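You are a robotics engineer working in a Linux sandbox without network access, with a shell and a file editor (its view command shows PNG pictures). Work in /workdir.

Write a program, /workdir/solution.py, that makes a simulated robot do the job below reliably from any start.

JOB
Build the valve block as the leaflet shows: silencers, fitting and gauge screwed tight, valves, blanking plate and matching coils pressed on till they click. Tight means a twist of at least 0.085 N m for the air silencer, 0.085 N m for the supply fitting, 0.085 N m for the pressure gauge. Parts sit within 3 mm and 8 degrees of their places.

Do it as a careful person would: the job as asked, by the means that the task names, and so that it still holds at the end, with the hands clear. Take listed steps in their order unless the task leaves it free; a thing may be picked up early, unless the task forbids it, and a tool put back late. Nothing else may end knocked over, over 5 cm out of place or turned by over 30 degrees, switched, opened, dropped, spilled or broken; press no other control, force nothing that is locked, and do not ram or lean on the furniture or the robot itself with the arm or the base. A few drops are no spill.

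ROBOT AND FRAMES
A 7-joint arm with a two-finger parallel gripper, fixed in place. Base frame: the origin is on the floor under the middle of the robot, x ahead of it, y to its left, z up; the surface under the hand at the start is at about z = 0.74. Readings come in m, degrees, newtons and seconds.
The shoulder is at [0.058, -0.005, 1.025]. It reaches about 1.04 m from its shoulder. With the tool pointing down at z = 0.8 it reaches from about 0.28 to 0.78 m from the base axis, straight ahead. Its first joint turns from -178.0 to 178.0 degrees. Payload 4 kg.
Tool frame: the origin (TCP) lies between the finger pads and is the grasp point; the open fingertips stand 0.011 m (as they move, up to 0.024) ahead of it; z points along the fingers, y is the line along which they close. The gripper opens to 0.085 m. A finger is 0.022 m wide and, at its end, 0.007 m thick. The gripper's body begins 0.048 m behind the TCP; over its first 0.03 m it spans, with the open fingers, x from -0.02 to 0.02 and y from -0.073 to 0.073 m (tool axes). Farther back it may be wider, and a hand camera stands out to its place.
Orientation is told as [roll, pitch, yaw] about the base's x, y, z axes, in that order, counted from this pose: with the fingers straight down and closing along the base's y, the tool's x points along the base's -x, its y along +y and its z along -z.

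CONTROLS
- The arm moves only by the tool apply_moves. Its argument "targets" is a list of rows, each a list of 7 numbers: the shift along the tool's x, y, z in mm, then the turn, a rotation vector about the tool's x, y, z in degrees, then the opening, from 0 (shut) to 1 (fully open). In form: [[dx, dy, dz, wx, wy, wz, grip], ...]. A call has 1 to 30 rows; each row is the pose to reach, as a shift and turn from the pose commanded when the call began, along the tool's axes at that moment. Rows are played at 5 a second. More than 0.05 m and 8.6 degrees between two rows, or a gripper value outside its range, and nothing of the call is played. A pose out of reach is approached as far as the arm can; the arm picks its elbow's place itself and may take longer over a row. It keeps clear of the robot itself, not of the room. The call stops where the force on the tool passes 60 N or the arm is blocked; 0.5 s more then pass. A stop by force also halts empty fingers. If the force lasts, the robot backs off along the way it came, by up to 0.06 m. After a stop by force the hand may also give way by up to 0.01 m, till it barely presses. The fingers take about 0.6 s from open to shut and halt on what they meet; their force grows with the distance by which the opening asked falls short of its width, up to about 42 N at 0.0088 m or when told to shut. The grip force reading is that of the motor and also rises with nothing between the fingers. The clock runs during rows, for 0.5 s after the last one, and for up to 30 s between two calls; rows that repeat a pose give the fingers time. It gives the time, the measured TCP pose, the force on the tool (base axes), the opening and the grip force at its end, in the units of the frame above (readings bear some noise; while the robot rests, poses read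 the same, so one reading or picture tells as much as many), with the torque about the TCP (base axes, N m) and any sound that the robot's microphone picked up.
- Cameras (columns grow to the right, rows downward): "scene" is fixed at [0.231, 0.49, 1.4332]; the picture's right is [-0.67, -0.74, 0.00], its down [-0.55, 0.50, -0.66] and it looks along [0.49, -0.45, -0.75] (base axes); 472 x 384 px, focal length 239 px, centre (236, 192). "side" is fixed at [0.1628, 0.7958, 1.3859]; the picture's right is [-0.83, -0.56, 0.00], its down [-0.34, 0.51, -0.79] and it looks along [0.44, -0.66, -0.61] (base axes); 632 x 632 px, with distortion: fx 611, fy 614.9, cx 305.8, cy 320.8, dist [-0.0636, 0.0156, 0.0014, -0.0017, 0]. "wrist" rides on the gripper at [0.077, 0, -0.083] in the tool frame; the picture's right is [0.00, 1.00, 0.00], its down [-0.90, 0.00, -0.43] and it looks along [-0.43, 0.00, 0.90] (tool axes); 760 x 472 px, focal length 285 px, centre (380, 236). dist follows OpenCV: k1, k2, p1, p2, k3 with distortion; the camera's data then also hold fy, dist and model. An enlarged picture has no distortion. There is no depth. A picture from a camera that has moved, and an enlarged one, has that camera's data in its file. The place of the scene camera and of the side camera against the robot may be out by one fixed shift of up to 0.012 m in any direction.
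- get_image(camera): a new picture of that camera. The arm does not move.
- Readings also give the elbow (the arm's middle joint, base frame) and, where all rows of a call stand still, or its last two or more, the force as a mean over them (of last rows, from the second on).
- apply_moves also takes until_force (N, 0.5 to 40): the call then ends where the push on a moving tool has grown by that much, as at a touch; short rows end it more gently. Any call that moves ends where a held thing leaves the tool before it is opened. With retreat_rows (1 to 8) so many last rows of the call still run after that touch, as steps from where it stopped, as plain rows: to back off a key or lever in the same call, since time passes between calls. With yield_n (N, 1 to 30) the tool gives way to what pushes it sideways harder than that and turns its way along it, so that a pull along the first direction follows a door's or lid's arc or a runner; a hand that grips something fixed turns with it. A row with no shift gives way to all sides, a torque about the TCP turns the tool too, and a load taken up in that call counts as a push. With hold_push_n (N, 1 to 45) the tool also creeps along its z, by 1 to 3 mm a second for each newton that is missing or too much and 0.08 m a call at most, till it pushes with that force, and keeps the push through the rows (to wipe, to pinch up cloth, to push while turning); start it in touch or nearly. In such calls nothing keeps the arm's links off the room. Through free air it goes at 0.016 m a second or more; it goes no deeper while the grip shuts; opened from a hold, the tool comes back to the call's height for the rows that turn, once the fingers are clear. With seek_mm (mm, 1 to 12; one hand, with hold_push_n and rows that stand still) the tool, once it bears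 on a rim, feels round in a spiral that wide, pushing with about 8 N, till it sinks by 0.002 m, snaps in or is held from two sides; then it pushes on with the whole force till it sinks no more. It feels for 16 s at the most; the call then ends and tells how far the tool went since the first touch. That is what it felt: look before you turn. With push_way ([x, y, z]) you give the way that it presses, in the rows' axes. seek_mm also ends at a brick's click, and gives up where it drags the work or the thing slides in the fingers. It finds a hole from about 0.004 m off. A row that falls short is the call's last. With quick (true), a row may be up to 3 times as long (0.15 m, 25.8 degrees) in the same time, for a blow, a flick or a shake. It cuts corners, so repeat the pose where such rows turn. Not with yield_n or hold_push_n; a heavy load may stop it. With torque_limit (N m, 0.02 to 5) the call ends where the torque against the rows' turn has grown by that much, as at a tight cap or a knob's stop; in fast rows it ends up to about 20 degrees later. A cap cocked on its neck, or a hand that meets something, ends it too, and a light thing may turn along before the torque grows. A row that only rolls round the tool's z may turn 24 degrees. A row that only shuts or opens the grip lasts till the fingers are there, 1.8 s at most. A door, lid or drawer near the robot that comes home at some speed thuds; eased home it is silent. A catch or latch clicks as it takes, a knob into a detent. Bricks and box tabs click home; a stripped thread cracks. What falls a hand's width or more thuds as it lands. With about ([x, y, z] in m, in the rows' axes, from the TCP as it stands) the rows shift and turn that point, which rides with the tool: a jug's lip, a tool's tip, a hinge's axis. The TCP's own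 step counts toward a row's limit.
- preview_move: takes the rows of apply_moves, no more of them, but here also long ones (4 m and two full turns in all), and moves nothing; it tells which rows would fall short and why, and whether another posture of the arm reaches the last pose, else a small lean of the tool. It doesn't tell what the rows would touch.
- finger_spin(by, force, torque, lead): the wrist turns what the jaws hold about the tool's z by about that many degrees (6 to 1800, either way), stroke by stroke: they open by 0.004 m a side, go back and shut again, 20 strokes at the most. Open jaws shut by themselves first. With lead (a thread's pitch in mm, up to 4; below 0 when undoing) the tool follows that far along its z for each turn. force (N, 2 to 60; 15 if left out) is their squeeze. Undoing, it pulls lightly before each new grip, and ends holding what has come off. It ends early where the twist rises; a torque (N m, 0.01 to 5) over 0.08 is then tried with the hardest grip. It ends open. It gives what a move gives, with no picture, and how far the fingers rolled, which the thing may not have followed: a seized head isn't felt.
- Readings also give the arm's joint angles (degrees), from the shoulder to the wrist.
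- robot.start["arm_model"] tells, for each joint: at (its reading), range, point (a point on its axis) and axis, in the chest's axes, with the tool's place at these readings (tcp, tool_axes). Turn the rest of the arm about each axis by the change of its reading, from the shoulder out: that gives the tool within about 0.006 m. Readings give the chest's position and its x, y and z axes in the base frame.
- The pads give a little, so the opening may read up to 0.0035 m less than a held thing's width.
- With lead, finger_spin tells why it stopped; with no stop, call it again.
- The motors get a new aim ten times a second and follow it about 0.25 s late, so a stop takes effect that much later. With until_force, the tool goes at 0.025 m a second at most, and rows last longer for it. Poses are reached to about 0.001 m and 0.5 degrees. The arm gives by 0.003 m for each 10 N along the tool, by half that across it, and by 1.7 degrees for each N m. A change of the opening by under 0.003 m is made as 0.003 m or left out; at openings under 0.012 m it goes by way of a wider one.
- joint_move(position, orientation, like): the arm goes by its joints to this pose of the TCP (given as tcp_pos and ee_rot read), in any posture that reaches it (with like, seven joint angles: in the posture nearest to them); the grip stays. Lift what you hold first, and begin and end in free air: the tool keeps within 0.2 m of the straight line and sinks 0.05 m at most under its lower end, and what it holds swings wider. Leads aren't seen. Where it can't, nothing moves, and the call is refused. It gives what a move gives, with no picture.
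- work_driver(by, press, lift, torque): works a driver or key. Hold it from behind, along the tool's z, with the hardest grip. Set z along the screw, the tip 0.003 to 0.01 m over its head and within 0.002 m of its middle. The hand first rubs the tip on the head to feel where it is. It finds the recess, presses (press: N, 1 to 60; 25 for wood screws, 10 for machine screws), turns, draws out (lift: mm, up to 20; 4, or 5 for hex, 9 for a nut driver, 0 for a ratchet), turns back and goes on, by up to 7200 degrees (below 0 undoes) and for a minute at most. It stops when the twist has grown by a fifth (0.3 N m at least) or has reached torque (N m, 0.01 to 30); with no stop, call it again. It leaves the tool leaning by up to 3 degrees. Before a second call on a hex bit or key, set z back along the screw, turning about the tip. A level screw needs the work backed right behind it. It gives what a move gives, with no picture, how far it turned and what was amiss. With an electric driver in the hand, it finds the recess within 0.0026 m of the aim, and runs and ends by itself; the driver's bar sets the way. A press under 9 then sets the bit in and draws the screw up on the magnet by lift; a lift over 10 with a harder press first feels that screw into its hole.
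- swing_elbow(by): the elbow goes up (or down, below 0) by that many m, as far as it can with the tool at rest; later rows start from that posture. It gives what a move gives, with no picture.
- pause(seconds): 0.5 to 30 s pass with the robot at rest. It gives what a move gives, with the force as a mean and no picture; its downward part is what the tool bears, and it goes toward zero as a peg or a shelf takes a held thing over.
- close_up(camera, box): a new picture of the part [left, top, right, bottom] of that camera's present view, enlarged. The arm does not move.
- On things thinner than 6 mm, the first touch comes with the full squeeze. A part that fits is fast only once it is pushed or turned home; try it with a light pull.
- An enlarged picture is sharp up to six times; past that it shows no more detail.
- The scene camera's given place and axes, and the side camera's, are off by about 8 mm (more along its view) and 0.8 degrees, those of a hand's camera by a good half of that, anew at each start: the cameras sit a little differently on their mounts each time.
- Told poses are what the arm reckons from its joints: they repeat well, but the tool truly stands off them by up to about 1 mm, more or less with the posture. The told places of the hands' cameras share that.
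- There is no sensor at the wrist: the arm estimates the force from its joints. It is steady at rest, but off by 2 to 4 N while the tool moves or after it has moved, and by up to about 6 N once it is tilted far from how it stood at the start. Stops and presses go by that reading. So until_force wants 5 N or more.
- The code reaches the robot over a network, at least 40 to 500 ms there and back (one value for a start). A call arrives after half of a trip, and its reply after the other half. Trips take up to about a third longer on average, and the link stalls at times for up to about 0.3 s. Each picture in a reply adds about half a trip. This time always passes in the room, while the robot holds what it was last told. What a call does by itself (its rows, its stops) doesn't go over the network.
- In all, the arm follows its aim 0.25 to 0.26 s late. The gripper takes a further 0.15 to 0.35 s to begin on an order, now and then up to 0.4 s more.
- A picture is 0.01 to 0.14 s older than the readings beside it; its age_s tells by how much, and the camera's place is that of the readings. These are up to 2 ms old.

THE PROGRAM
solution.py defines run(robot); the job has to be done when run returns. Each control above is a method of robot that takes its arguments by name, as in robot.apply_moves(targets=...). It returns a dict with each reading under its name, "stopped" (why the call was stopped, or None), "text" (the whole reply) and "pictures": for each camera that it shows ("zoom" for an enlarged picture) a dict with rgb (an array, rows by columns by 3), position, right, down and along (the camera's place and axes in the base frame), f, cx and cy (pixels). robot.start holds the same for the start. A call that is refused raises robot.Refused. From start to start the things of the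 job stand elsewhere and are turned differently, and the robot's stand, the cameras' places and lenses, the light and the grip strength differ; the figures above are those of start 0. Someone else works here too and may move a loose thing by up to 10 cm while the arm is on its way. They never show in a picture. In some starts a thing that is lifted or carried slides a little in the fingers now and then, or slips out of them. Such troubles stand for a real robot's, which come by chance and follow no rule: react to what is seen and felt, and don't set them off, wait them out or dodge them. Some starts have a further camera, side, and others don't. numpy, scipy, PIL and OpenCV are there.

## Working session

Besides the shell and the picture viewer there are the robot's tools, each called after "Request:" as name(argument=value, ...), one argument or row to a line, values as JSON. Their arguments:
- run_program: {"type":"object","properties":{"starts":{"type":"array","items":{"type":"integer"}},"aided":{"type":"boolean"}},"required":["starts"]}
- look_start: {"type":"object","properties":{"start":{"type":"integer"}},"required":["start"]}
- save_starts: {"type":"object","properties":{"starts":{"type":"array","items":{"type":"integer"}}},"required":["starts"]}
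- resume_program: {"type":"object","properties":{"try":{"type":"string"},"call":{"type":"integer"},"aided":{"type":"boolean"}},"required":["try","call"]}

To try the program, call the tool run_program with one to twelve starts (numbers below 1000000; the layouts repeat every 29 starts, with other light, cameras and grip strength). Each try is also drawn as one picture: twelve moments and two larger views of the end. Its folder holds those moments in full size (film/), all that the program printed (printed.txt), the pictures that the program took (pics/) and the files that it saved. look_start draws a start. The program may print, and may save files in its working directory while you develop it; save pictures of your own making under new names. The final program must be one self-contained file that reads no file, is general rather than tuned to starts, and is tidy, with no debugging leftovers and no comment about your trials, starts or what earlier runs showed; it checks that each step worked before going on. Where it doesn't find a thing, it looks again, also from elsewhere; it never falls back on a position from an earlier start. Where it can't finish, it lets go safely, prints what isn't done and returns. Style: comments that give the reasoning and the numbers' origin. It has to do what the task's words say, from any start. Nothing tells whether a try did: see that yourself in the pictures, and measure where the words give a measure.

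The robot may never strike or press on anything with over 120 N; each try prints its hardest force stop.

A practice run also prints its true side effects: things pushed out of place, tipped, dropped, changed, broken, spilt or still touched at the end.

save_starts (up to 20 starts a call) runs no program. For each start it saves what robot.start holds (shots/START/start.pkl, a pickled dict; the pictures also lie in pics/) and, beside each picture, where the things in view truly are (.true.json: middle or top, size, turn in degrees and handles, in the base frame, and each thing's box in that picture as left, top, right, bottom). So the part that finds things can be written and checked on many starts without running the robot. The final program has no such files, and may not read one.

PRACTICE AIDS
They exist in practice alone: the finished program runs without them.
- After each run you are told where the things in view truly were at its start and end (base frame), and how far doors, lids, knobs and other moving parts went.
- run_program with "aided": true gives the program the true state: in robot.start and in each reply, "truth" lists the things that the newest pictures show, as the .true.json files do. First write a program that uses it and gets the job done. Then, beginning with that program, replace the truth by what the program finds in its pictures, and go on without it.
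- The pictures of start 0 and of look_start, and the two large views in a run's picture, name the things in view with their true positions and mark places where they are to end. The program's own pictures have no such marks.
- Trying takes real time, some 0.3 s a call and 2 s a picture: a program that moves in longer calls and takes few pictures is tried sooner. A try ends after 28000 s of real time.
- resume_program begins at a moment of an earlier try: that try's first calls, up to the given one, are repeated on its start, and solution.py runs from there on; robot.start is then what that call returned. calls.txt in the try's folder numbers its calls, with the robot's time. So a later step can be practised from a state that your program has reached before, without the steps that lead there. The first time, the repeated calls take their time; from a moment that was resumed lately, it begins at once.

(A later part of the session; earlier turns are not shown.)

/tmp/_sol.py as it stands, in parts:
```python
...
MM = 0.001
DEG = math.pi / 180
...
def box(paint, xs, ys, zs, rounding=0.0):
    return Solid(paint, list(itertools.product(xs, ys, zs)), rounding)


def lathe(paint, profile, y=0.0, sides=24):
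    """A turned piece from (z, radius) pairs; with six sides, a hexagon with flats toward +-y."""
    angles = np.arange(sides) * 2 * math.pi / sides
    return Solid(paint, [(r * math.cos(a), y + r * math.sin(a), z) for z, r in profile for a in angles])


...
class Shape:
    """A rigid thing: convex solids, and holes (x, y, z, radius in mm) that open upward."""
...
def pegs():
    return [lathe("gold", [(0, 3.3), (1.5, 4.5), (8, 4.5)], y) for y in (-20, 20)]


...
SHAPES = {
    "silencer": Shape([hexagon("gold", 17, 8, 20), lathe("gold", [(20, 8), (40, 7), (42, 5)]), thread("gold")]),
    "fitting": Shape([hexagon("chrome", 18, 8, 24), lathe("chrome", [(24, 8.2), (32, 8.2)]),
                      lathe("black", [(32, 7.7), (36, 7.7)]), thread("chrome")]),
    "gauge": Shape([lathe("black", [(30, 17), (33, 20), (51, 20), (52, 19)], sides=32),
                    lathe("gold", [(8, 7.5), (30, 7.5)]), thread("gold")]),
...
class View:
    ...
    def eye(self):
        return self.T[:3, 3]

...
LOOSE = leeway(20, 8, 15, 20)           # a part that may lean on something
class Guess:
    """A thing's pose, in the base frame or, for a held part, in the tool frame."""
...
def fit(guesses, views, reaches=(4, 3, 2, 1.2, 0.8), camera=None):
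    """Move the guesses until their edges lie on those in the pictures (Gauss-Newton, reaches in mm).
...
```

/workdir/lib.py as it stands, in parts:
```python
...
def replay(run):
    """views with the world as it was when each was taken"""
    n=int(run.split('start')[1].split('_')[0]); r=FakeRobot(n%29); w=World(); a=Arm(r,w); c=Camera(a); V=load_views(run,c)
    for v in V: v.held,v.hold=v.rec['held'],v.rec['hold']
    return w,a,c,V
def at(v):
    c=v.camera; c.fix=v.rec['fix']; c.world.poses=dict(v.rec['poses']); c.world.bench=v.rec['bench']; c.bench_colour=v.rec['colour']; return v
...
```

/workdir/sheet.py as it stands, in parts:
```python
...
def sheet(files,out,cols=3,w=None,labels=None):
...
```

```bash
cd /workdir && cat src/60_scene.py src/70_plan.py src/80_hands.py
```

```text
# ---------------------------------------------------------------- keeping the world up to date

# In the order in which they are searched for: what is found no longer confuses the smaller ones.
PARTS = ("blue valve", "red valve", "yellow valve", "plate", "gauge", "blue coil", "red coil", "yellow coil",
         "silencer 1", "silencer 2", "fitting")


def good_enough(guess):
    """True matches score 0.7 to 0.95, the mirroring fitting from 0.5; stray ones stay under 0.45."""
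    return guess is not None and guess.score > (0.47 if guess.name == "fitting" else 0.55)


class Scene:
    """Finds the things on the bench with the wrist camera and writes them into the world."""

    def __init__(self, camera):
        self.camera, self.arm, self.world = camera, camera.arm, camera.world

    def survey(self):
        """Find the bench and what is on it, and the camera's true seat."""
        # Until the bench is known, keep above anything that may stand on it.
        self.world.fences = [(box("black", (-2000, 2000), (-2000, 2000), (0, 270)), flat_pose(0, 0, BENCH_Z, 0))]
        wide = []
        for azimuths in ((-20, 15, 50), (75, 0, -50)):
            for azimuth in np.radians(azimuths):
                out = np.array([math.cos(azimuth), math.sin(azimuth), 0])
                T = self.camera.stance(0.72 * out + BENCH_Z * Z, 0.45 * out + 1.33 * Z, azimuth)
                self.arm.travel(T, self.arm.posture(T)[1])
                wide.append(self.camera.take())
            score, bench = find_block("bench", wide, half=1.3, cell=8 * MM)[0]
            if score > 0.4:     # the bench gives 0.5 to 0.6, anything else under 0.35
                break
        else:
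            raise Trouble("the bench was not found")
        self.set_bench(bench, wide)
        blocks = [find_block(name, wide, bench.T[:2, 3], 0.65, within=self.world.on_bench)[0][1] for name in BLOCKS]
        fit(blocks, wide, (10, 7, 5, 4))
        self.world.poses.update({g.name: g.T for g in blocks})
        self.world.poses["leaflet"] = find_leaflet(self.world.bench, wide).T
        views = self.scan()
        self.calibrate(blocks, wide + views)
        self.set_bench(bench, wide)
        self.world.poses["leaflet"] = find_leaflet(self.world.bench, wide).T
        self.search(PARTS, views)
        # The partition stands right behind the bench, the packing table with its tall things at its right end.
        self.world.fences = [(box("black", (-1500, 1500), (250, 400), (0, 1500)), self.world.bench),
                             (box("black", (600, 1500), (-450, 400), (0, 90)), self.world.bench),
                             (box("black", (620, 1500), (50, 400), (0, 280)), self.world.bench)]

    def set_bench(self, bench, views):
        fit([bench], views, (15, 10, 6, 4))
        faces_robot = bench.T[:2, 1] @ bench.T[:2, 3] > 0
        self.world.bench = bench.T if faces_robot else bench.T @ flat_pose(0, 0, 0, math.pi)
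        front = carry(self.world.bench, [(x, y, 0) for x in np.arange(-0.5, 0.5, 0.01) for y in np.arange(-0.23, 0, 0.01)])
        colours = np.vstack([v.sample(v.rgb, v.project(front[~v.hidden(front)])[None])[0] for v in views
                             if not v.hidden(front).all()]) + 1.0
        self.camera.bench_colour = np.median(colours / colours[:, 1:2], axis=0)

    def scan(self, lean=22 * DEG):
        """Pictures of the whole bench: each third from the left and from the right."""
        bench, views = self.world.bench, []
        along = math.atan2(bench[1, 0], bench[0, 0])
        for side in (-1, 1):
            for x in np.array([-0.35, 0, 0.35]) * side:
                sight = bench[:3, :3] @ unit(np.array([-side * math.tan(lean), 0.25, -1]))
                try:
                    self.camera.look_at(carry(bench, (x, -0.03 if x else -0.1, 0)), 0.55, sight,
                                        headings=along + math.pi / 2 - side * np.radians([90, 60, 30]))
                except Trouble:
                    continue
                for ys in ((-0.25, 0.06), (0, 0.25)) if x else ((-0.25, 0.06),):
                    views.append(self.camera.take_of(carry(bench, list(itertools.product((x - 0.21, x + 0.21), ys, [0]))), 0))
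        return views

    def calibrate(self, blocks, views):
        """Fit the camera's seat to the three blocks, seen with the hand turned many ways."""
        manifold = blocks[0]
        sights = []
        for heading in np.radians([-100, 0, 100]) + math.atan2(manifold.T[1, 3], manifold.T[0, 3]):
            try:
                sights.append(self.camera.look_at(self.world.middle("manifold"), 0.4, unlike=sights, headings=[heading]))
                views.append(self.camera.take_of(carry(manifold.T, manifold.shape.corners)))
            except Trouble:
                pass
        fit(blocks, views, (12, 8, 6, 4, 3, 2), self.camera)
        # Only the holes tell the manifold's two ends apart.
        ways = [Guess("manifold", manifold.T @ flat_pose(0, 0, 0, yaw), FLAT) for yaw in (0, math.pi)]
        for way in ways:
            fit([way], views, (2, 1.2, 0.8))
        blocks[0] = max(ways, key=lambda g: g.support)
        fit(blocks, views, (2, 1.2, 0.8, 0.8), self.camera)
        log("calibrated", np.r_[self.camera.fix[:3, 3] / MM, rotvec(self.camera.fix[:3, :3]) / DEG].round(2), [round(g.support, 2) for g in ways + blocks])  # DEV
        self.world.poses.update({g.name: g.T for g in blocks})

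    def search(self, names, views):
        for name in names:
            guess = find_part(name, views, self.world.bench[:2, 3], 0.6)
            if guess and guess.score > 0.4:
                self.world.poses[name] = guess.T

    def views_of(self, spot, half, count=2, ignore=(), distance=0.3):
        """Enlarged pictures of a spot from directions that differ by some 35 degrees."""
        sights, views = [], []
        for _ in range(count):
            sights.append(self.camera.look_at(spot, distance, ignore=ignore, unlike=sights))
            views.append(self.camera.take_of(spot + half * np.array([X, -X, Y, -Y])))
        return views

    def locate(self, name):
        """Look closely at a part; where it is not in its place, look round that and then everywhere."""
        shape, world = self.world.shape(name), self.world
        for reach in (0.025, 0.16, None, 0.025):
            if reach is None:
                self.search([name], self.scan())
            elif name in world.poses:
                spot = world.middle(name)
                views = self.views_of(spot, shape.radius + reach, ignore=[name], distance=0.3 + reach)
                guess = find_part(name, views, spot, reach)
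                if good_enough(guess):
                    world.poses[name] = settled(guess, views).T
                    return
        raise Trouble(f"the {name} was not found")


def settled(guess, views):
    """A part that is within a few degrees and mm of resting plainly on the bench is taken to do so."""
    R, shape = guess.T[:3, :3], guess.shape
    kind = World.kind(guess.name)
    for attitude in attitudes(kind)[:3]:
        up = attitude[2]
        if shape.radius < 0.04:     # a round part rests the same however it is rolled
            up = np.r_[unit(R[2, :2]) * np.hypot(*up[:2]), up[2]]
        if angle_between(R[2], up) < 5 * DEG:
            level = R @ turn(unit(np.cross(up, R[2])), angle_between(up, R[2]))
            middle = carry(guess.T, shape.middle)
            height = BENCH_Z - ((shape.corners - shape.middle) @ attitude[2]).min()
            if abs(middle[2] - height) < 3.5 * MM:
                resting = Guess(guess.name, pose(level, np.r_[middle[:2], height] - level @ shape.middle), leeway(20, 0.2, 0.3, 20))
                if rate(resting, views, (2, 1.2, 0.8)).score > guess.score - 0.12:
                    return resting
    return guess


# ---------------------------------------------------------------- planning grasps and places

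THREADED = ("silencer", "fitting", "gauge")

# The leaflet: each part with its place on the manifold (x, y in mm), in the order of its steps.
STATIONS = {"blue": -13, "red": 27, "yellow": 67}
STEPS = ([("silencer 1", -110, 26), ("silencer 2", -110, -26), ("fitting", -60, -26), ("gauge", -60, 26)]
         + [(colour + " valve", x, 0) for colour, x in STATIONS.items()] + [("plate", 107, 0)]
         + [(colour + " coil", x, 20) for colour, x in STATIONS.items()])

# Round parts: width, and how far up the part the pads' middle bears from above and from the side (mm).
ROUND_GRIPS = {"silencer": (16, 32, 32), "fitting": (18, 23, 26), "gauge": (40, 44, 42), "coil": (25, 17, 17)}


def family(name):
    return World.kind(name).split()[-1]


class Grasp:
    """The tool's pose in a part's frame.  `lean` is the angle between the fingers and the part's axis."""

    def __init__(self, tip, approach, closing, width, lean, cost):
        self.width, self.lean, self.cost = width * MM, lean * DEG, cost
        self.tool = pose(np.c_[np.cross(closing, approach), closing, approach], tip * MM - approach * fingertip(self.width))
        self.opening = min(OPEN, self.width + 12 * MM)


def grasps(name, T, leans):
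    """The ways to take a part that lies at T: for each direction a list of grasps, deepest first."""
    R, kind = T[:3, :3], family(name)
    if kind in ROUND_GRIPS:
        width, from_above, from_side = ROUND_GRIPS[kind]
        if abs(R[2, 2]) > 0.95:
            ways = [(turn(Z, a * DEG) @ Y, width, 0 * Y) for a in range(0, 180, 30 if kind != "fitting" else 60)]
        else:
            ways = [(unit(np.cross(Z, R[2])), width, 0 * Y)]
    else:
        from_above = from_side = 27 if kind == "valve" else 21
        ways = [(X, 20, 0 * Y), (Y, 76, 0 * Y)]
    for (closing, width, spot), lean, sign, flip in itertools.product(ways, leans, (1, -1), (1, -1)):
        approach, axial = turn(closing, sign * lean * DEG) @ -Z, lean in (0, 180)
        if approach @ R[2] < -0.49 and not (axial and sign < 0):        # no flatter than 30 degrees
            middle = spot + Z * ((from_side if lean else from_above) - 10 * math.cos(lean * DEG))
            cost = 0.2 * (width > 70)
            yield [Grasp(middle + unit(approach * [1, 1, 0]) * depth * (not axial), approach, flip * closing, width, lean,
                         cost + 0.04 * (6 - depth)) for depth in ((6,) if axial else (6, 3, 1, -0.5, -2, -3))]
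    if kind in ("valve", "plate") and abs(R[2, 0]) > 0.8 and 90 in leans:       # lying flat: by top and bottom, between the pegs
        height, approach = (30 if kind == "valve" else 16), -X * np.sign(R[2, 0])
        for flip in (1, -1):
            yield [Grasp(Z * (8 + height / 2) + approach * 6 - Y * 1, approach, flip * Z, height, 90, 0.5)]


class Move:
    """One pick and place, with the postures for both."""

    def __init__(self, cost, grasp, pick, place, destination, block):
        self.cost, self.grasp, self.pick, self.place = cost, grasp, pick, place
        self.destination, self.block = destination, block       # `block` is what takes the part; None is the bench


class Planner:
    BACK = 45 * MM      # the straight way in and out along the fingers
    HOVER = 16 * MM     # the straight way down to a place
    ROOM = 2 * MM       # the least gap round the hand: the arm's 1 mm and as much for the pictures

    def __init__(self, arm):
        self.arm, self.world = arm, arm.world

    def room(self, name, tool, grasp):
        """The least gap round the fingers, shut, open and on their way in, and the opening for that.

        They open by 6 mm a side, or by 3.5 mm where it is tight.  The bench only has to be cleared.
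        """
        world, options = self.world, [(0, grasp.opening)]
        if world.hand_room(tool, grasp.width, list(world.poses)) > self.ROOM:
            shut = world.hand_room(tool, grasp.width, [name], 0.008, floor=False)
            for opening in (grasp.opening, grasp.width + 7 * MM):
                room = shut
                for back in (0, 0.012, 0.028, self.BACK):
                    if room > self.ROOM:
                        room = min(room, world.hand_room(shifted(tool, -back * tool[:3, 2]), opening, [name], 0.008, floor=False))
                options.append((min(room, (opening - grasp.width) / 2 + 2 * MM), opening))
                if room > 5 * MM:
                    break
        return max(options)

    def stand(self, name, T, depths, near=None):
        """(cost, grasps, posture) for holding the part at T by the deepest grasp that has room, or None."""
        if not self.arm.kin.postures(T @ depths[0].tool, self.arm.q):
            return None
        for k, grasp in enumerate(depths):
            tool = T @ grasp.tool
            room = self.room(name, tool, grasp)[0]
            if room > self.ROOM:
                found = self.arm.posture(tool, [shifted(tool, 0.6 * self.HOVER * Z)], near)
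                return found and (0.5 * found[0] + 100 * (0.008 - room) + 2 * (1 + tool[2, 2]) ** 2, depths[k:], found[1])
        return None

    def picks(self, name, leans):
        """(cost, grasps, posture) for each way to take the part from where it is, best first."""
        T, shape, found = self.world.poses[name], self.world.shape(name), []
        for depths in grasps(name, T, leans):
            hand = Hand.at(depths[0].opening)
            if (shape.distance(carry(depths[0].tool, hand.points)) - hand.radii).min() > self.ROOM:
                found.append(self.stand(name, T, depths))
        return sorted(filter(None, found), key=lambda f: f[0] + f[1][0].cost)

    def vacant(self, name, T, ignore):
        """Whether the part has room at T and on its way down there."""
        skin = carry(T, self.world.shape(name).skin)
        return self.world.room(np.vstack([skin, skin + self.HOVER * Z]), 0, [name, *ignore], floor=False) > self.ROOM

    def best(self, name, picks, destinations, block, check=lambda T: True):
        """The cheapest move to one of the (cost, pose) destinations that passes `check`, or None."""
        pairs, best, checked = [], None, {}
        for (pick_cost, depths, pick), (place_cost, T) in itertools.product(picks[:40], destinations):
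            tool = T @ depths[0].tool
            rough = self.arm.kin.postures(tool, pick) if tool[2, 2] < -0.49 else []
            if rough:
                cost = pick_cost + place_cost
                pairs.append((cost + depths[0].cost + 0.5 * rough[0][0] + 2 * (1 + tool[2, 2]) ** 2, cost, depths, pick, T))
        for least, cost, depths, pick, T in sorted(pairs, key=lambda p: p[0])[:300]:
            if best and least > best.cost - 0.1:
                break
            stand = self.stand(name, T, depths, pick) if checked.get(id(T), True) else None
            if stand and (best is None or cost + stand[0] + stand[1][0].cost < best.cost):
                checked[id(T)] = checked.get(id(T)) or check(T)
                if checked[id(T)]:
                    best = Move(cost + stand[0] + stand[1][0].cost, stand[1][0], pick, stand[2], T, block)
        return best

    def supposing(self, name, T, step):
        """What `step` gives if the part lay at T."""
        before, self.world.poses[name] = self.world.poses[name], T
        try:
            return step()
        finally:
            self.world.poses[name] = before

    @staticmethod
    def turned(name, T):
        """A place with all the turns about its axis that make no difference to the part."""
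        step = {"valve": 360, "plate": 180}.get(family(name), 30)
        return [T @ flat_pose(0, 0, 0, a * DEG) for a in range(0, 360, step)]

    def to_goal(self, name, goal, block):
        """Straight from where the part is to its place, held from above."""
        return self.best(name, self.picks(name, [0]), [(0, T) for T in self.turned(name, goal)], block)

    def to_holder(self, name, then):
        """Stand the part in its holder, so that the step `then` becomes possible."""
        if family(name) == "coil":
            return None
        block = "fitting holder" if family(name) in THREADED else "valve holder"
        holes = SHAPES[block].holes[:, :3]
        picks, destinations = self.picks(name, (0, 15, 30, 38, 45, 52, 60)), []
        for seat in (holes if family(name) in THREADED else (holes[::2] + holes[1::2]) / 2) if picks else ():
            for yaw in (0, math.pi) if family(name) == "valve" else (0,):
                T = self.world.poses[block] @ flat_pose(*(seat - SHANK * Z), yaw)
                onward = self.vacant(name, T, [block]) and self.supposing(name, T, then)
                if onward:
                    destinations += [(onward.cost, U) for U in self.turned(name, T)]
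        return self.best(name, picks, destinations, block)

    def free_spots(self, name, count=3):
        """Roomy places on the bench, well in from its edge and at an easy reach."""
        world, spots = self.world, []
        for point in carry(world.bench, [(x, y, 0.012) for x in np.arange(-0.48, 0.49, 0.02) for y in np.arange(-0.2, 0.1, 0.02)]):
            out = np.linalg.norm((point - self.arm.kin.shoulder)[:2])
            room = world.room(point[None], 0, [name], 0.09, floor=False)
            edge = 0.25 + carry(inverse(world.bench), point)[1]
            if room > 0.6 * world.shape(name).radius + 0.012:
                spots.append((12 * (0.09 - room) + 6 * max(0, out - 0.58) + 6 * max(0, 0.09 - edge)
                              + 0.6 * np.linalg.norm(point - world.middle(name)), point))
        kept = []
        for cost, point in sorted(spots, key=lambda s: s[0]):
            if len(kept) < count and all(np.linalg.norm(point - other) > 0.07 for _, other in kept):
                kept.append((cost, point))
        return kept

    def to_bench(self, name, then, spots=3):
        """Lay the part down elsewhere, turned so that the step `then` becomes possible."""
        shape, kind, R = self.world.shape(name), family(name), self.world.poses[name][:3, :3]
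        picks, destinations = self.picks(name, (0, 30, 45, 60, 75, 90, 105, 120, 135, 150, 180)), []
        for attitude in lying_ways(name, R) if picks else ():
            height = BENCH_Z - ((shape.corners - shape.middle) @ attitude[2]).min()
            for (cost, point), yaw in itertools.product(self.free_spots(name, spots), np.arange(0, 360, 30) * DEG):
                turned = turn(Z, yaw) @ attitude
                T = pose(turned, np.r_[point[:2], height] - turned @ shape.middle)
                if self.vacant(name, T, []):
                    onward = self.supposing(name, T, lambda: self.picks(name, (0, 45)))
                    destinations.append((cost + (onward[0][0] if onward else 2), T))
        return self.best(name, picks, destinations, None, lambda T: bool(self.supposing(name, T, then)))


def lying_ways(name, R):
    """Steady ways to rest on the bench that a part at R can be brought to by tilting it."""
    kind = family(name)
    if kind in ("valve", "plate"):
        return [turn(Y, a * DEG) for a in (90, -90)]
    rolls = [np.eye(3)] if kind != "coil" and abs(R[2, 2]) > 0.95 else []
    rolls = rolls or [turn(Z, math.pi / 2 - math.atan2(R[2, 1], R[2, 0]))]
    lying = [attitudes(World.kind(name))[kind == "coil"] @ roll for roll in rolls]
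    return [np.eye(3)] + lying * bool(R[2, 2] < -0.5) if kind == "coil" else lying


# ---------------------------------------------------------------- picking and putting down

class Hands:
    """Carries out the planner's moves and checks each stage."""

    def __init__(self, scene, planner):
        self.scene, self.planner = scene, planner
        self.camera, self.arm, self.world = scene.camera, scene.arm, scene.world

    def go_near(self, T, q):
        self.arm.travel(*self.arm.kin.reach(T, q))

    def back_off(self, by, **options):
        return self.arm.line(self.arm.kin.reach(shifted(self.arm.T, by), self.arm.q)[0], **options)

    def pick(self, name, move):
        arm, world, grasp = self.arm, self.world, move.grasp
        shape, T = world.shape(name), world.poses[name]
        tool = T @ grasp.tool
        back = -Planner.BACK * tool[:3, 2]
        arm.grip(self.planner.room(name, tool, grasp)[1])
        self.go_near(shifted(tool, back), move.pick)
        # A last look, from the very posture of the grasp: is it still there?
        guess = rate(Guess(name, T, leeway(1.5, 0.3, 0.3, 2)), [self.camera.take_of(carry(T, shape.corners))], (3, 2, 1.2, 0.8))
        log("pre-grasp", name, round(guess.score, 2), round(guess.support, 2), round(guess.seen, 2), (guess.moved / ([MM] * 3 + [DEG] * 3)).round(1))  # DEV
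        if guess.score < 0.4:
            raise Trouble(f"the {name} is not where it was")
        T = world.poses[name] = guess.T
        tool = T @ grasp.tool
        arm.line(arm.kin.reach(shifted(tool, 0.5 * back), arm.q)[0])
        if not arm.line(tool, until_force=10):
            self.back_off(back)
            raise Trouble(f"the fingers met something on their way to the {name}")
        opening = arm.opening
        arm.grip(0)
        if not -5 * MM < arm.width - grasp.width < 3 * MM:
            arm.grip(opening)
            self.back_off(back)
            raise Trouble(f"the {name} was not gripped as planned")
        arm.held, arm.hold = name, inverse(grasp.tool)
        del world.poses[name]
        self.back_off(0.03 * Z, speed=0.06)

    def check_hold(self, view):
        """Measure how the part sits in the fingers; between flat pads it can slide and tip."""
        arm = self.arm
        guess = Guess(arm.held, arm.hold, np.array([1.5 * MM, 0.5 * MM, 3 * MM, 1 * DEG, 5 * DEG, 1 * DEG]), in_hand=True)
        fit([guess], [view], (4, 3, 2, 1.2, 0.8, 0.5))
        log("hold", arm.held, round(guess.support, 2), round(guess.seen, 2), (guess.moved / ([MM] * 3 + [DEG] * 3)).round(1))  # DEV
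        arm.hold = view.hold = guess.T

    def hover(self, name, move):
        """Bring the held part over its place and line it up by a picture of both.  Gives its pose there."""
        arm, world, T = self.arm, self.world, move.destination
        self.go_near(shifted(T @ inverse(arm.hold), Planner.HOVER * Z), move.place)
        shape = world.shape(name)
        view = self.camera.take_of(np.vstack([carry(arm.T @ arm.hold, shape.corners), carry(T, shape.corners)]), 0.03 if move.block else 0.005)
        self.check_hold(view)
        if move.block:
            block = Guess(move.block, world.poses[move.block], leeway(1.5, 0.2, 0.05, 0.3))
            fit([block], [view], (3, 2, 1.2, 0.8))
            log("block", move.block, round(block.support, 2), round(block.seen, 2), (block.moved / ([MM] * 3 + [DEG] * 3)).round(1))  # DEV
            T = block.T @ inverse(world.poses[move.block]) @ T
        return T

    def let_go(self, name, T, grasp):
        arm = self.arm
        arm.grip(self.planner.room(name, arm.T, grasp)[1])
        arm.held, self.world.poses[name] = None, T
        self.back_off(-Planner.BACK * arm.T[:3, 2])

    def put(self, name, move):
        arm = self.arm
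        T = self.hover(name, move)
        tool = T @ inverse(arm.hold)
        arm.line(arm.kin.reach(shifted(tool, 0.7 * Planner.HOVER * Z), arm.q)[0])
        arm.line(shifted(tool, 0.3 * MM * Z), until_force=6)
        log("put", name, "short by", (arm.measured[2, 3] - tool[2, 3]) / MM)  # DEV
        self.let_go(name, T, move.grasp)
```

```bash
cd /workdir && cat dev.py build.py lib.py show.py lg.sh ex5.py t2.py tab.py; ls . runs
```

```text
import pickle as _pickle, time as _time
_LOG=None; _N=[0]; _T0=_time.time()
def log(*a):
    global _LOG
    if _LOG is None: _LOG=open('log.txt','w')
    np.set_printoptions(suppress=True,precision=4,linewidth=170)
    print(*a,file=_LOG,flush=True)
def log_call(control,arguments,reply,goal):
    _N[0]+=1
    extra=[l for l in reply['text'].split('\n') if not l.startswith(('t:','tcp_pos','ee_rot','force:','moment:','gripper_width','grip_force','joint angles','elbow','chest','joints allow','mean force','truth'))]
    a={k:v for k,v in arguments.items() if k not in('targets','position','orientation','like')}
    e='' if goal is None else 'err%s'%((np.array(reply['tcp_pos'])-goal[:3,3])*1000).round(1)
    log(f"  #{_N[0]} t={reply['t']} {control} {len(arguments.get('targets',[])) or ''} {a or ''} p={reply['tcp_pos']} r={reply['ee_rot']} F={reply['force']} w={reply['gripper_width']*1000:.1f} gf={reply['grip_force']} {e} q={np.round(reply['joint angles']).astype(int).tolist()}",' | '.join(extra))
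PICS=[]
def log_picture(camera,picture):
    _N[0]+=1
    ok,b=cv2.imencode('.png',picture['rgb'])
    rec=dict(n=_N[0],pic={k:v for k,v in picture.items() if k!='rgb'},png=b,width=camera.arm.width,fix=camera.fix.copy(),poses={k:v.copy() for k,v in camera.world.poses.items()},held=camera.arm.held,hold=camera.arm.hold,bench=camera.world.bench,colour=camera.bench_colour)
    with open('views.pkl','ab') as f: _pickle.dump(rec,f)
    PICS.append(_N[0]); log(f'  #{_N[0]} picture {len(PICS)-1} f={picture["f"]} real={_time.time()-_T0:.0f}')
VERBOSE=3
import sys,glob,re
def source(final=False,extra=()):
    parts=[open(f).read() for f in sorted(glob.glob('/workdir/src/*.py'))]
    s=''.join(parts)
    if final: return ''.join(l for l in s.splitlines(True) if not l.rstrip().endswith('# DEV'))
    return s+'\n'+open('/workdir/dev.py').read()+''.join('\n'+open(f).read() for f in extra)
if __name__=='__main__':
    a=sys.argv[1:]; s=source('--final' in a,[f for f in a if f.endswith('.py')]); compile(s,'solution.py','exec'); open('/workdir/solution.py','w').write(s); print(len(s.splitlines()),'lines')
import sys,pickle,time
sys.path.insert(0,'/workdir')
from build import source
open('/tmp/_sol.py','w').write(source())
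exec(compile(source(),'/tmp/_sol.py','exec'))
from sheet import sheet
np.set_printoptions(suppress=True,precision=4,linewidth=170)
def log(*a): print(*a)
class FakeRobot:
    class Refused(Exception): pass
    def __init__(s,n): s.start=pickle.load(open(f'/workdir/shots/{n}/start.pkl','rb'))
def load_views(run,cam):
    out=[]; import glob
    f=open(glob.glob(f'/workdir/runs/{run}/views.pkl')[0],'rb')
    while True:
        try: r=pickle.load(f)
        except EOFError: return out
        v=View(cam,dict(r['pic'],rgb=cv2.imdecode(r['png'],1)),r['width']); v.rec=r; out.append(v)
def bright(v,g=.65): return (255*(v.rgb[:,:,::-1]/255.)**g).astype(np.uint8).copy()
def setup(n,run='008'):
    r=FakeRobot(n%29 if n>39 else n); w=World(); a=Arm(r,w); c=Camera(a)
    V=load_views(f'{run}_start{n}',c)
    return w,a,c,V
def yaw_of(T): return math.degrees(math.atan2(T[1,0],T[0,0]))
def draw(v,gs,im=None,g=.75):
    im=bright(v,g) if im is None else im
    for q in gs:
        P=visible_edges(q.shape,q.placed(v),v.eye)[0]
        for u in v.project(P):
            if v.shows(u): cv2.circle(im,tuple((u*16).astype(int).tolist()),10,(255,0,255),-1,cv2.LINE_AA,4)
    return im
def truth(n):
    import tab
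    out=[]
    for t in tab.things(n%29 if n>39 else n):
        if 'module' in t['name'] or 'label' in t['name']: continue
        out.append(t)
    return out
def fixs(c): return np.r_[c.fix[:3,3]/MM,rotvec(c.fix[:3,:3])/DEG].round(2)
TN={'silencer':'air silencer','fitting':'supply fitting','gauge':'pressure gauge','plate':'blanking plate','manifold':'valve manifold'}
def tname(name):
    k=World.kind(name); return TN.get(k,k.replace(' coil',' solenoid coil'))
def err(g,tr):
    m=carry(g.T,g.shape.middle); c=[t for t in tr if t['name']==tname(g.name)]
    if not c: return 'no truth',m.round(3)
    t=min(c,key=lambda t:np.linalg.norm(m-t['centre']))
    return ((m-t['centre'])/MM).round(1).tolist(),round(math.degrees(math.acos(g.T[2,2]))),t['tilt']
def paintmap(v):
    p=v.paints(); col={'blue':(255,80,0),'red':(0,0,255),'gold':(0,220,255),'black':(60,0,60),'bench':(90,110,120),'chrome':(255,255,255)}
    return np.clip(sum(p[k][...,None]*np.array(c) for k,c in col.items()),0,255).astype(np.uint8)
def replay(run):
    """views with the world as it was when each was taken"""
    n=int(run.split('start')[1].split('_')[0]); r=FakeRobot(n%29); w=World(); a=Arm(r,w); c=Camera(a); V=load_views(run,c)
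    for v in V: v.held,v.hold=v.rec['held'],v.rec['hold']
    return w,a,c,V
def at(v):
    c=v.camera; c.fix=v.rec['fix']; c.world.poses=dict(v.rec['poses']); c.world.bench=v.rec['bench']; c.bench_colour=v.rec['colour']; return v
def overlay(v,g=.6,extra=(),hand=False,keep=False):
    if not keep: at(v)
    im=bright(v,g); G=[Guess(k,T,LOOSE) for k,T in v.camera.world.poses.items()]+([Guess(v.held,v.hold,LOOSE,True)] if v.held else [])
    for q in G+list(extra):
        P=visible_edges(q.shape,q.placed(v),v.eye)[0]; P=P[~v.hidden(P,[q.name])]
        for u in v.project(P): cv2.circle(im,tuple((u*16).astype(int).tolist()),9,(0,255,0) if q in extra else (255,0,255),-1,cv2.LINE_AA,4)
    if hand:
        for s in Hand.at(v.width).pads[::2]:
            for u in v.project(carry(v.tool,s.edges(1*MM)[:,:3])):
                if v.shows(u): cv2.circle(im,tuple((u*16).astype(int).tolist()),9,(255,255,0),-1,cv2.LINE_AA,4)
    return im
from lib import *
# show.py run cols width idx...   (idx like 12, 12p = paint map, 12r = raw, 12h = with hand)
w,a,c,V=replay(sys.argv[1]); ims=[]
for s in sys.argv[4:]:
    v=V[int(s.rstrip('prh'))]; at(v)
    ims.append(paintmap(v) if s[-1]=='p' else bright(v,.6) if s[-1]=='r' else overlay(v,hand=s[-1]=='h'))
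sheet(ims,'v/a.png',int(sys.argv[2]),int(sys.argv[3]),labels=sys.argv[4:])
#!/bin/bash
# lg.sh run : high-level log
grep -v -E "^  #[0-9]+ (picture|t=[0-9.]+ (joint_move|apply_moves))|^[a-z 12]+ \[\(" runs/$1/log.txt | cut -c1-${2:-200}
def dump(o,fn='state.pkl'):
    _pickle.dump(o,open(fn,'wb'))
def run(robot):
    world=World(); arm=Arm(robot,world); cam=Camera(arm); scene=Scene(cam); P=Planner(arm); H=Hands(scene,P)
    scene.survey()
    for k in world.poses: log(k,world.middle(k))
    for name,x,y in [STEPS[0],STEPS[2],STEPS[3],STEPS[4]]:
        goal=world.poses['manifold']@pose(None,np.array([x,y,32-8])*MM)
        direct=lambda: P.to_goal(name,goal,'manifold'); upright=lambda: direct() or P.to_holder(name,direct)
        try:
            for k in range(3):
                scene.locate(name); log('==',name,world.middle(name),math.acos(world.poses[name][2,2])/DEG)
                m=upright() or P.to_bench(name,upright)
                if not m or m.block=='manifold': break
                log('== move',m.block,m.cost,m.grasp.lean/DEG,m.destination[:3,3])
                H.pick(name,m); H.put(name,m)
        except Trouble as e:
            log('TROUBLE',e)
            if arm.held: break
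    dump(dict(poses=world.poses,bench=world.bench,fix=cam.fix,colour=cam.bench_colour,T=arm.T,n=_N[0]))
from lib import *
import lib; lib.log=lambda *a:0
for n in map(int,sys.argv[1:]):
    w,a,c,V=setup(n); w.bench,w.poses,c.bench_colour,G=pickle.load(open(f'close008_{n}.pkl','rb'))
    for k in PARTS:
        T=w.poses[k]
        if 'coil' in k: T=flat_pose(*T[:2,3],.74,0)
        low=carry(T,w.shape(k).corners)[:,2].min()
        w.poses[k]=shifted(T,Z*(.74-low)) if low<.7415 else T
    P=Planner(a)
    for name,x,y in STEPS:
        goal=w.poses['manifold']@pose(None,np.array([x,y,32-8+38*('coil' in name)])*MM)
        direct=lambda: P.to_goal(name,goal,'manifold'); upright=lambda: direct() or P.to_holder(name,direct)
        t=time.time(); out=[]
        for k in range(4):
            m=upright() or P.to_bench(name,upright)
            if not m: out.append('NONE'); break
            out.append(f'{m.block} {m.cost:.1f} {m.grasp.lean/DEG:.0f} dq{np.abs(m.pick-m.place).max()/DEG:.0f}'); w.poses[name]=m.destination
            if m.block=='manifold': break
        print(n,name,out,round(time.time()-t,1))
        w.poses[name]=goal
import json,glob,sys,pickle
def things(s):
    out={}
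    for f in sorted(glob.glob(f'shots/{s}/pics/*.true.json')):
        for t in json.load(open(f))['things']:
            out[(t['name'],tuple(t['centre']))]=t
    return list(out.values())
if __name__=='__main__':
  for s in map(int,sys.argv[1:]):
    d=pickle.load(open(f'shots/{s}/start.pkl','rb'))
    print('== start',s,d['tcp_pos'],d['chest position'],{c:(p['rgb'].shape[:2],p['f'],p.get('dist') is not None) for c,p in d['pictures'].items()})
    for t in things(s):
        if 'module' in t['name'] or 'label' in t['name']: continue
        print('  ',t['name'],t['centre'],t['yaw'],t['tilt'],t['size'] if s<2 else '', [k for k in t if k not in('name','centre','yaw','tilt','size','box','foot_top_z')] or '')
.:
base.py
build.py
cal008.pkl
cal14.npy
close008_0.pkl
close008_10.pkl
close008_12.pkl
close008_21.pkl
close008_3.pkl
close008_5.pkl
dev.py
ex1.py
ex2.py
ex3.py
ex4.py
ex5.py
kin.py
lg.sh
lib.py
m1.py
pics
runs
sheet.py
shots
show.py
solution.py
src
start0
t.py
t2.py
tab.py
v
world008_0.pkl
world008_10.pkl
world008_3.pkl

runs:
002_start1
004_start0
005_start14
006_start14
007_start14
007_start26
008_start0
008_start10
008_start12
008_start21
008_start3
008_start5
009_start14
009_start26
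```

```bash
cd /workdir && python3 tab.py 0 && cat m1.py && python3 - <<'E'
import json,glob
for f in sorted(glob.glob('shots/0/pics/*.true.json'))[:1]:
    d=json.load(open(f)); print({k:v for k,v in d.items() if k!='things'}); print([t for t in d['things'] if 'mani' in t['name'] or 'valve' in t['name']])
E
```

```text
== start 0 [0.4537, -0.2993, 1.0362] [-0.0, -0.0001, 1.0248] {'scene': ((384, 472), 239.3, False), 'wrist': ((472, 760), 285.1, False), 'side': ((632, 632), 611.0, True)}
   valve manifold [0.631, 0.19, 0.756] 46.0 0 [0.26, 0.093, 0.032] 
   air silencer [0.612, 0.355, 0.748] -112.0 94 [0.02, 0.017, 0.042] 
   air silencer [0.648, 0.559, 0.748] 143.0 94 [0.02, 0.017, 0.042] 
   supply fitting [0.548, 0.348, 0.749] 96.0 90 [0.021, 0.018, 0.036] 
   pressure gauge [0.566, 0.559, 0.76] -76.0 90 [0.04, 0.04, 0.052] 
   blue valve [0.743, -0.219, 0.75] -105.0 90 [0.02, 0.076, 0.065] 
   red valve [0.625, -0.168, 0.751] -139.0 102 [0.02, 0.076, 0.065] 
   yellow valve [0.862, -0.08, 0.75] 175.0 90 [0.02, 0.076, 0.065] 
   blanking plate [0.678, -0.022, 0.759] -90.0 0 [0.02, 0.076, 0.024] 
   blue solenoid coil [0.563, -0.062, 0.753] -53.0 0 [0.025, 0.025, 0.026] 
   red solenoid coil [0.536, 0.024, 0.753] 11.0 0 [0.025, 0.025, 0.026] 
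   yellow solenoid coil [0.593, 0.022, 0.753] 118.0 0 [0.025, 0.025, 0.026] 
import numpy as np, time, math, cv2, json, pickle
from scipy.spatial.transform import Rotation as Rot
R0=np.diag([-1.,1,-1])
def rpy2R(r): return Rot.from_euler('xyz',r,degrees=True).as_matrix()@R0
def R2rpy(R): return Rot.from_matrix(R@R0.T).as_euler('xyz',degrees=True)
class Arm:
    def __init__(s,robot):
        s.r=robot; s.last=robot.start
        s.p=np.array(robot.start['tcp_pos'],float); s.R=rpy2R(robot.start['ee_rot']); s.g=1.0
    def go(s,p=None,R=None,g=None,step=0.04,astep=7.5,hold=0,**kw):
        p=s.p if p is None else np.array(p,float); R=s.R if R is None else R; g=s.g if g is None else g
        rv=Rot.from_matrix(s.R.T@R).as_rotvec(degrees=True); d=s.R.T@(p-s.p)
        n=max(1,int(np.ceil(max(np.linalg.norm(d)/step,np.linalg.norm(rv)/astep))))
        if n+hold>30:
            Rm=s.R@Rot.from_rotvec(rv/2,degrees=True).as_matrix()
            s.go((s.p+p)/2,Rm,g,step,astep,0,**kw); return s.go(p,R,g,step,astep,hold,**kw)
        rows=[[*(d*1000*k/n),*(rv*k/n),g] for k in range(1,n+1)]
        rows+=[rows[-1]]*hold
        r=s.r.apply_moves(targets=[[float(x) for x in q] for q in rows],**kw)
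        s.p,s.R,s.g,s.last=p,R,g,r
        return r
CAMP=np.array([0.077,0,-0.083]); 
def zoom_at(robot,pic,P,half,cam='wrist'):
    d=np.array(P)-pic['position']; z=d@pic['along']; u=pic['cx']+pic['f']*(d@pic['right'])/z; v=pic['cy']+pic['f']*(d@pic['down'])/z
    h=half*pic['f']/z; H,W=pic['rgb'].shape[:2]; w=h*W/H
    return robot.close_up(camera=cam,box=[int(max(0,u-w)),int(max(0,v-h)),int(min(W,u+w)),int(min(H,v+h))])['pictures']['zoom']
def look_pose(P,dist,yaw,pitch,ang=5):
    R=Rot.from_euler('z',yaw,degrees=True).as_matrix()@rpy2R([0,pitch,0])
    ray=R@np.array([-np.sin(np.radians(ang)),0,np.cos(np.radians(ang))])
    return np.array(P)-ray*dist-R@CAMP,R
from scipy.optimize import least_squares
np.set_printoptions(suppress=True,precision=4,linewidth=150)
st,log=pickle.load(open('runs/006_start14/log.pkl','rb'))
def rel(r,pic):
    R=rpy2R(r['ee_rot']); C=np.array([pic['right'],pic['down'],pic['along']]).T
    return np.r_[R.T@(pic['position']-r['tcp_pos']),(R.T@C).T.ravel()]
A=np.array([rel(l['r'],l['zoom']) for l in log[:54]]); print(A.mean(0),A.std(0))
def cam(pic,cal):
    C=np.array([pic['right'],pic['down'],pic['along']]).T; u,_,v=np.linalg.svd(C); C=u@v
    return pic['position']+C@cal[:3],C@Rot.from_rotvec(cal[3:6]).as_matrix()
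def proj(pic,cal,P):
    c,C=cam(pic,cal); d=(P-c)@C
    return d[...,:2]/d[...,2:]*pic['f']+[pic['cx']-.5,pic['cy']-.5]
def rect(pic,cal,o,ex,ey,w,h,s):
    X,Y=np.meshgrid(np.arange(-w/2,w/2,s),np.arange(-h/2,h/2,s)); uv=proj(pic,cal,np.array(o)+X[...,None]*np.array(ex)+Y[...,None]*np.array(ey)).astype(np.float32)
    return cv2.remap(pic['rgb'],uv[...,0],uv[...,1],cv2.INTER_CUBIC)
def prep(pic):
    if 'img' not in pic: pic['img']=cv2.GaussianBlur(np.sqrt(pic['rgb'].astype(np.float32)/255),(0,0),0.9)
    return pic['img']
def search(pic,uv,n,rad):
    img=prep(pic); k=np.arange(-rad-1,rad+1.01,0.5); t=n[:,::-1]*[1,-1]
    pr=0
    for o in (-1.5,0,1.5):
        q=(uv[:,None]+o*t[:,None]+k[None,:,None]*n[:,None]).astype(np.float32); pr=pr+cv2.remap(img,q[...,0],q[...,1],cv2.INTER_LINEAR,borderMode=cv2.BORDER_REPLICATE)/3
    g=np.linalg.norm(pr[:,2:]-pr[:,:-2],axis=2); k=k[1:-1]
    i=np.clip((g*np.exp(-(k/rad)**2/2)).argmax(1),1,len(k)-2); r=np.arange(len(i))
    a,b,c=g[r,i-1],g[r,i],g[r,i+1]; off=k[i]+0.5*np.clip((a-c)/(2*(a-2*b+c)-1e-9),-1,1)
    H,W=img.shape[:2]; ok=(b>0.012)&(uv[:,0]>rad)&(uv[:,1]>rad)&(uv[:,0]<W-rad)&(uv[:,1]<H-rad)
    return off,ok
def circ(c,r,n=24):
    a=np.arange(n)*2*np.pi/n; e=np.c_[np.cos(a),np.sin(a),0*a]; return c+r*e,np.c_[-np.sin(a),np.cos(a),0*a]
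def rectg(a,b,n=20):
    s=np.linspace(-.92,.92,n); o=np.ones(n); z=0*s
    return np.vstack([np.c_[a*s,b*o,z],np.c_[a*s,-b*o,z],np.c_[a*o,b*s,z],np.c_[-a*o,b*s,z]]),np.vstack([np.c_[o,z,z]]*2+[np.c_[z,o,z]]*2)
def place(L,x):
    R=Rot.from_euler('z',x[3]).as_matrix(); return np.vstack([l[0] for l in L])@R.T+x[:3],np.vstack([l[1] for l in L])@R.T
def efit(fun,x,views,rads,calf,verbose=True,reg=None):
    for rad in rads:
        obs=[]
        for j,(key,pic) in enumerate(views):
            P,T=fun(x,key,pic); uv=proj(pic,calf(x,j),P); t=proj(pic,calf(x,j),P+1e-4*T)-uv; t/=np.linalg.norm(t,axis=1)[:,None]+1e-12; n=t[:,::-1]*[1,-1]
            sc=pic['f']/np.linalg.norm(P.mean(0)-pic['position'])/1000
            off,ok=search(pic,uv,n,max(2,rad*sc)); obs.append((uv+off[:,None]*n,n,ok,sc))
        def res(x):
            return np.concatenate([(((proj(pic,calf(x,j),fun(x,key,pic)[0])-o[0])*o[1]).sum(1)/o[3])[o[2]] for j,((key,pic),o) in enumerate(zip(views,obs))]+([reg(x)] if reg else []))
        s=least_squares(res,x,loss='cauchy',f_scale=rad/4,x_scale=1e-3,max_nfev=8); x=s.x
    if verbose: print('median res mm',np.median(np.abs(s.fun)),len(s.fun))
    return x
{'time_s': 0.0}
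[{'name': 'valve manifold', 'centre': [0.631, 0.19, 0.756], 'size': [0.26, 0.093, 0.032], 'yaw': 46.0, 'tilt': 0, 'foot_top_z': [0.74, 0.772], 'box': [183, 200, 260, 228]}, {'name': 'blue valve', 'centre': [0.743, -0.219, 0.75], 'size': [0.02, 0.076, 0.065], 'yaw': -105.0, 'tilt': 90, 'foot_top_z': [0.74, 0.76], 'box': [265, 145, 284, 159]}, {'name': 'red valve', 'centre': [0.625, -0.168, 0.751], 'size': [0.02, 0.076, 0.065], 'yaw': -139.0, 'tilt': 102, 'foot_top_z': [0.734, 0.768], 'box': [280, 160, 295, 177]}, {'name': 'yellow valve', 'centre': [0.862, -0.08, 0.75], 'size': [0.02, 0.076, 0.065], 'yaw': 175.0, 'tilt': 90, 'foot_top_z': [0.74, 0.76], 'box': [226, 144, 241, 158]}]
```

```bash
cd /workdir && ./lg.sh 009_start26 220 | head -70; cat sheet.py
```

```text
calibrated [-4.04  1.9  -3.01 -0.17  0.13 -0.11] [0.89, 0.44, 0.89, 0.82, 0.83]
manifold [0.6381 0.1191 0.7555]
fitting holder [0.5932 0.3587 0.7473]
valve holder [ 0.628  -0.1461  0.7474]
leaflet [0.8198 0.117  0.8725]
blue valve [ 0.5103 -0.0294  0.75  ]
red valve [ 0.5077 -0.3227  0.7502]
yellow valve [0.5084 0.1204 0.7485]
plate [ 0.7578 -0.168   0.7511]
gauge [0.5385 0.2497 0.759 ]
blue coil [ 0.6733 -0.2838  0.7513]
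red coil [ 0.5141 -0.1915  0.7533]
yellow coil [ 0.5085 -0.1263  0.7532]
silencer 1 [0.6941 0.3802 0.7476]
silencer 2 [0.6214 0.4788 0.7466]
== silencer 1 [0.6943 0.3804 0.7482] 93.94603281469841
== move fitting holder 1.978683260953424 59.99999999999999 [0.5632 0.3287 0.7468]
pre-grasp silencer 1 0.93 0.98 1.0 [ 0.3 -0.5 -0.  -0.  -0.   0.1]
hold silencer 1 1.0 0.67 [ 1.4 -0.1  1.1  0.3 -1.2 -0.5]
block fitting holder 0.98 0.71 [ 0.1  1.3 -0.1 -0.  -0.  -0. ]
put silencer 1 short by 0.6355981833536806
== silencer 1 [0.5629 0.3298 0.7671] 0.4065122022233234
TROUBLE the fitting was not found
== gauge [0.5387 0.2496 0.7597] 90.07152274418502
== move fitting holder 1.1494568033071448 45.0 [0.5632 0.3887 0.7468]
pre-grasp gauge 0.21 0.95 1.0 [-0.   1.2  0.2  0.   0.  -0.4]
TROUBLE the gauge is not where it was
== blue valve [ 0.5102 -0.0295  0.7497] 89.55917158877438
== move valve holder 2.3183935325551888 45.0 [ 0.628  -0.0771  0.7469]
pre-grasp blue valve 0.79 0.93 1.0 [ 0.3  1.6  0.3 -0.3  0.2 -2.3]
hold blue valve 0.93 0.97 [-1.2  0.3  1.9 -0.6  4.  -0.7]
block valve holder 0.98 0.29 [ 0.2 -0.5 -0.1 -0.   0.   0. ]
put blue valve short by 6.782721077897125
== blue valve [ 0.63   -0.0366  0.7555] 119.35534584720729
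== move None 2.2879135680015383 105.0 [0.513  0.0039 0.75  ]
pre-grasp blue valve 0.81 0.91 0.69 [-0.4 -0.2  0.3 -0.1 -0.  -0.1]
hold blue valve 0.74 0.84 [ 0.6  0.4 -0.  -0.5  0.4  0.1]
put blue valve short by 0.35736803115904436
== blue valve [ 0.5134 -0.0299  0.75  ] 89.94005393104518
== move valve holder 2.2023180165372422 52.0 [ 0.628  -0.0771  0.7469]
pre-grasp blue valve 0.76 0.87 1.0 [-0.9 -0.2 -0.5 -0.3 -0.  -0.5]
hold blue valve 0.91 0.9 [-0.   1.1 -0.3  0.2  1.   0.4]
block valve holder 0.98 0.14 [ 0.2 -0.3 -0.  -0.   0.   0. ]
put blue valve short by 1.6561633128341358
import sys,cv2,numpy as np
def sheet(files,out,cols=3,w=None,labels=None):
    ims=[cv2.imread(f) if isinstance(f,str) else f for f in files]
    if w: ims=[cv2.resize(i,(w,int(i.shape[0]*w/i.shape[1])),interpolation=cv2.INTER_AREA if i.shape[1]>w else cv2.INTER_CUBIC) for i in ims]
    H=max(i.shape[0] for i in ims);W=max(i.shape[1] for i in ims)
    rows=(len(ims)+cols-1)//cols
    S=np.zeros((H*rows,W*cols,3),np.uint8)
    for k,i in enumerate(ims):
        i=i.copy()
        lab=labels[k] if labels else (files[k][-30:] if isinstance(files[k],str) else str(k))
        cv2.putText(i,lab,(4,14),0,0.45,(0,255,255),1)
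        S[k//cols*H:k//cols*H+i.shape[0],k%cols*W:k%cols*W+i.shape[1]]=i
    cv2.imwrite(out,S)
if __name__=='__main__':
    sheet(sys.argv[4:],sys.argv[1],int(sys.argv[2]),int(sys.argv[3]) or None)
```

```bash
cd /workdir && cat > m2.py <<'E'
from lib import *
import lib; lib.log=lambda *a:0
w,a,c,V=replay('009_start26')
for i,v in enumerate(V):
    if i>=30: print(i,v.f,v.held,round(np.linalg.norm(v.eye-v.rec['poses'].get('blue valve',np.eye(4))[:3,3]),3))
def mk(y,r=4.4,top=65):
    stem=lathe("chrome",[(38,r),(top-1.5,r),(top,r-1.2)],y)
    return Shape([box('blue',(-10,10),(-38,38),(8,38),1.2),stem]+pegs())
for idx in ([35,36,37],):
  for y in (20,21,22,23,24,25):
    SHAPES['blue valve']=mk(y); vs=[at(V[i]) for i in idx]; g=Guess('blue valve',V[37].rec['poses']['blue valve'],LOOSE)
    fit([g],vs,(4,3,2,1.2,.8,.5)); print(y,round(g.support,3),(g.moved/([MM]*3+[DEG]*3)).round(1))
E
python3 m2.py; python3 show.py 009_start26 3 620 35r 36r 37r
```

```text
30 442.7 None 0.604
31 464.1 None 0.604
32 1217.5 None 0.454
33 1177.8 None 0.554
34 1252.6 None 0.447
35 1003.3 None 0.327
36 1057.1 None 0.332
37 1146.6 None 0.18
38 484.1 blue valve 1.105
39 879.7 None 0.357
40 961.3 None 0.354
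41 918.3 None 0.167
42 734.6 blue valve 1.018
43 879.7 None 0.327
44 909.4 None 0.315
45 1140.6 None 0.181
46 459.3 blue valve 1.105
20 0.865 [-0.  -0.  -0.1  0.4 -0.1 -0. ]
21 0.894 [ 0.3  0.1 -0.1 -0.4  0.  -0.4]
22 0.976 [ 0.1  0.  -0.1 -0.1  0.  -0.2]
23 0.924 [-0.1 -0.1 -0.2 -0.  -0.3  0.2]
24 0.885 [-0.   0.  -0.1  0.5 -0.1  0. ]
25 0.857 [-0.  -0.  -0.1  0.2 -0.2  0.1]
```

View /workdir/v/a.png

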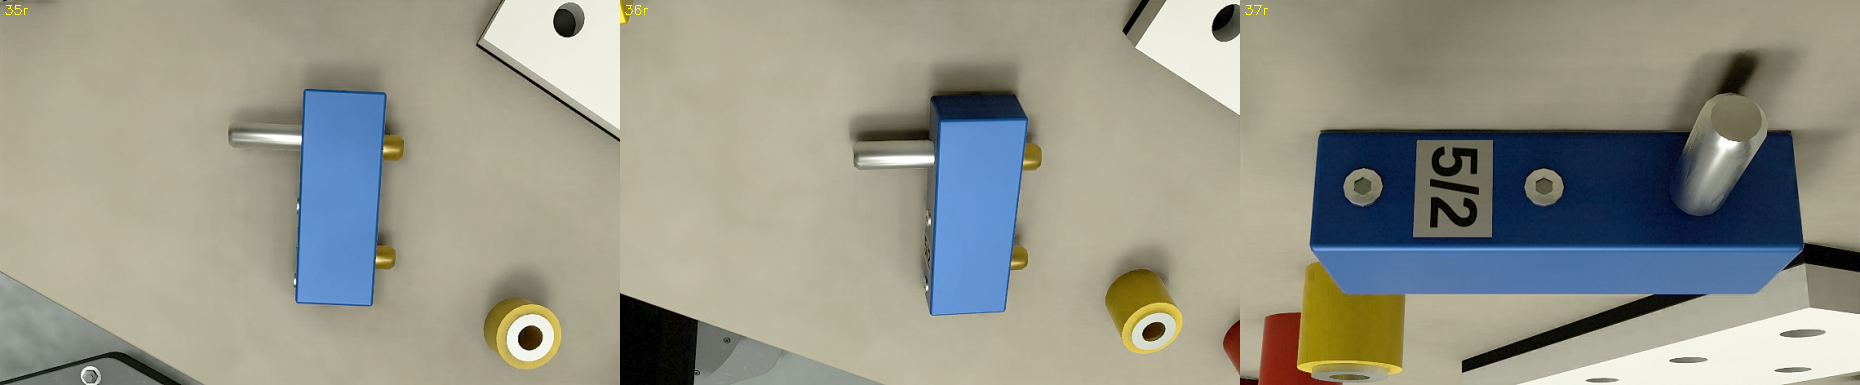

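```bash
cd /workdir && python3 - <<'E'
import pickle,cv2,numpy as np
from sheet import sheet
st,log=pickle.load(open('runs/006_start14/log.pkl','rb'))
idx=[0,2,4,13,15,17,20,22,36,38,42,44]
sheet([(255*(log[i]['zoom']['rgb'][:,:,::-1]/255.)**.7).astype(np.uint8) for i in idx],'v/a.png',4,460,labels=list(map(str,idx)))
E
```

```text
(no output)
```

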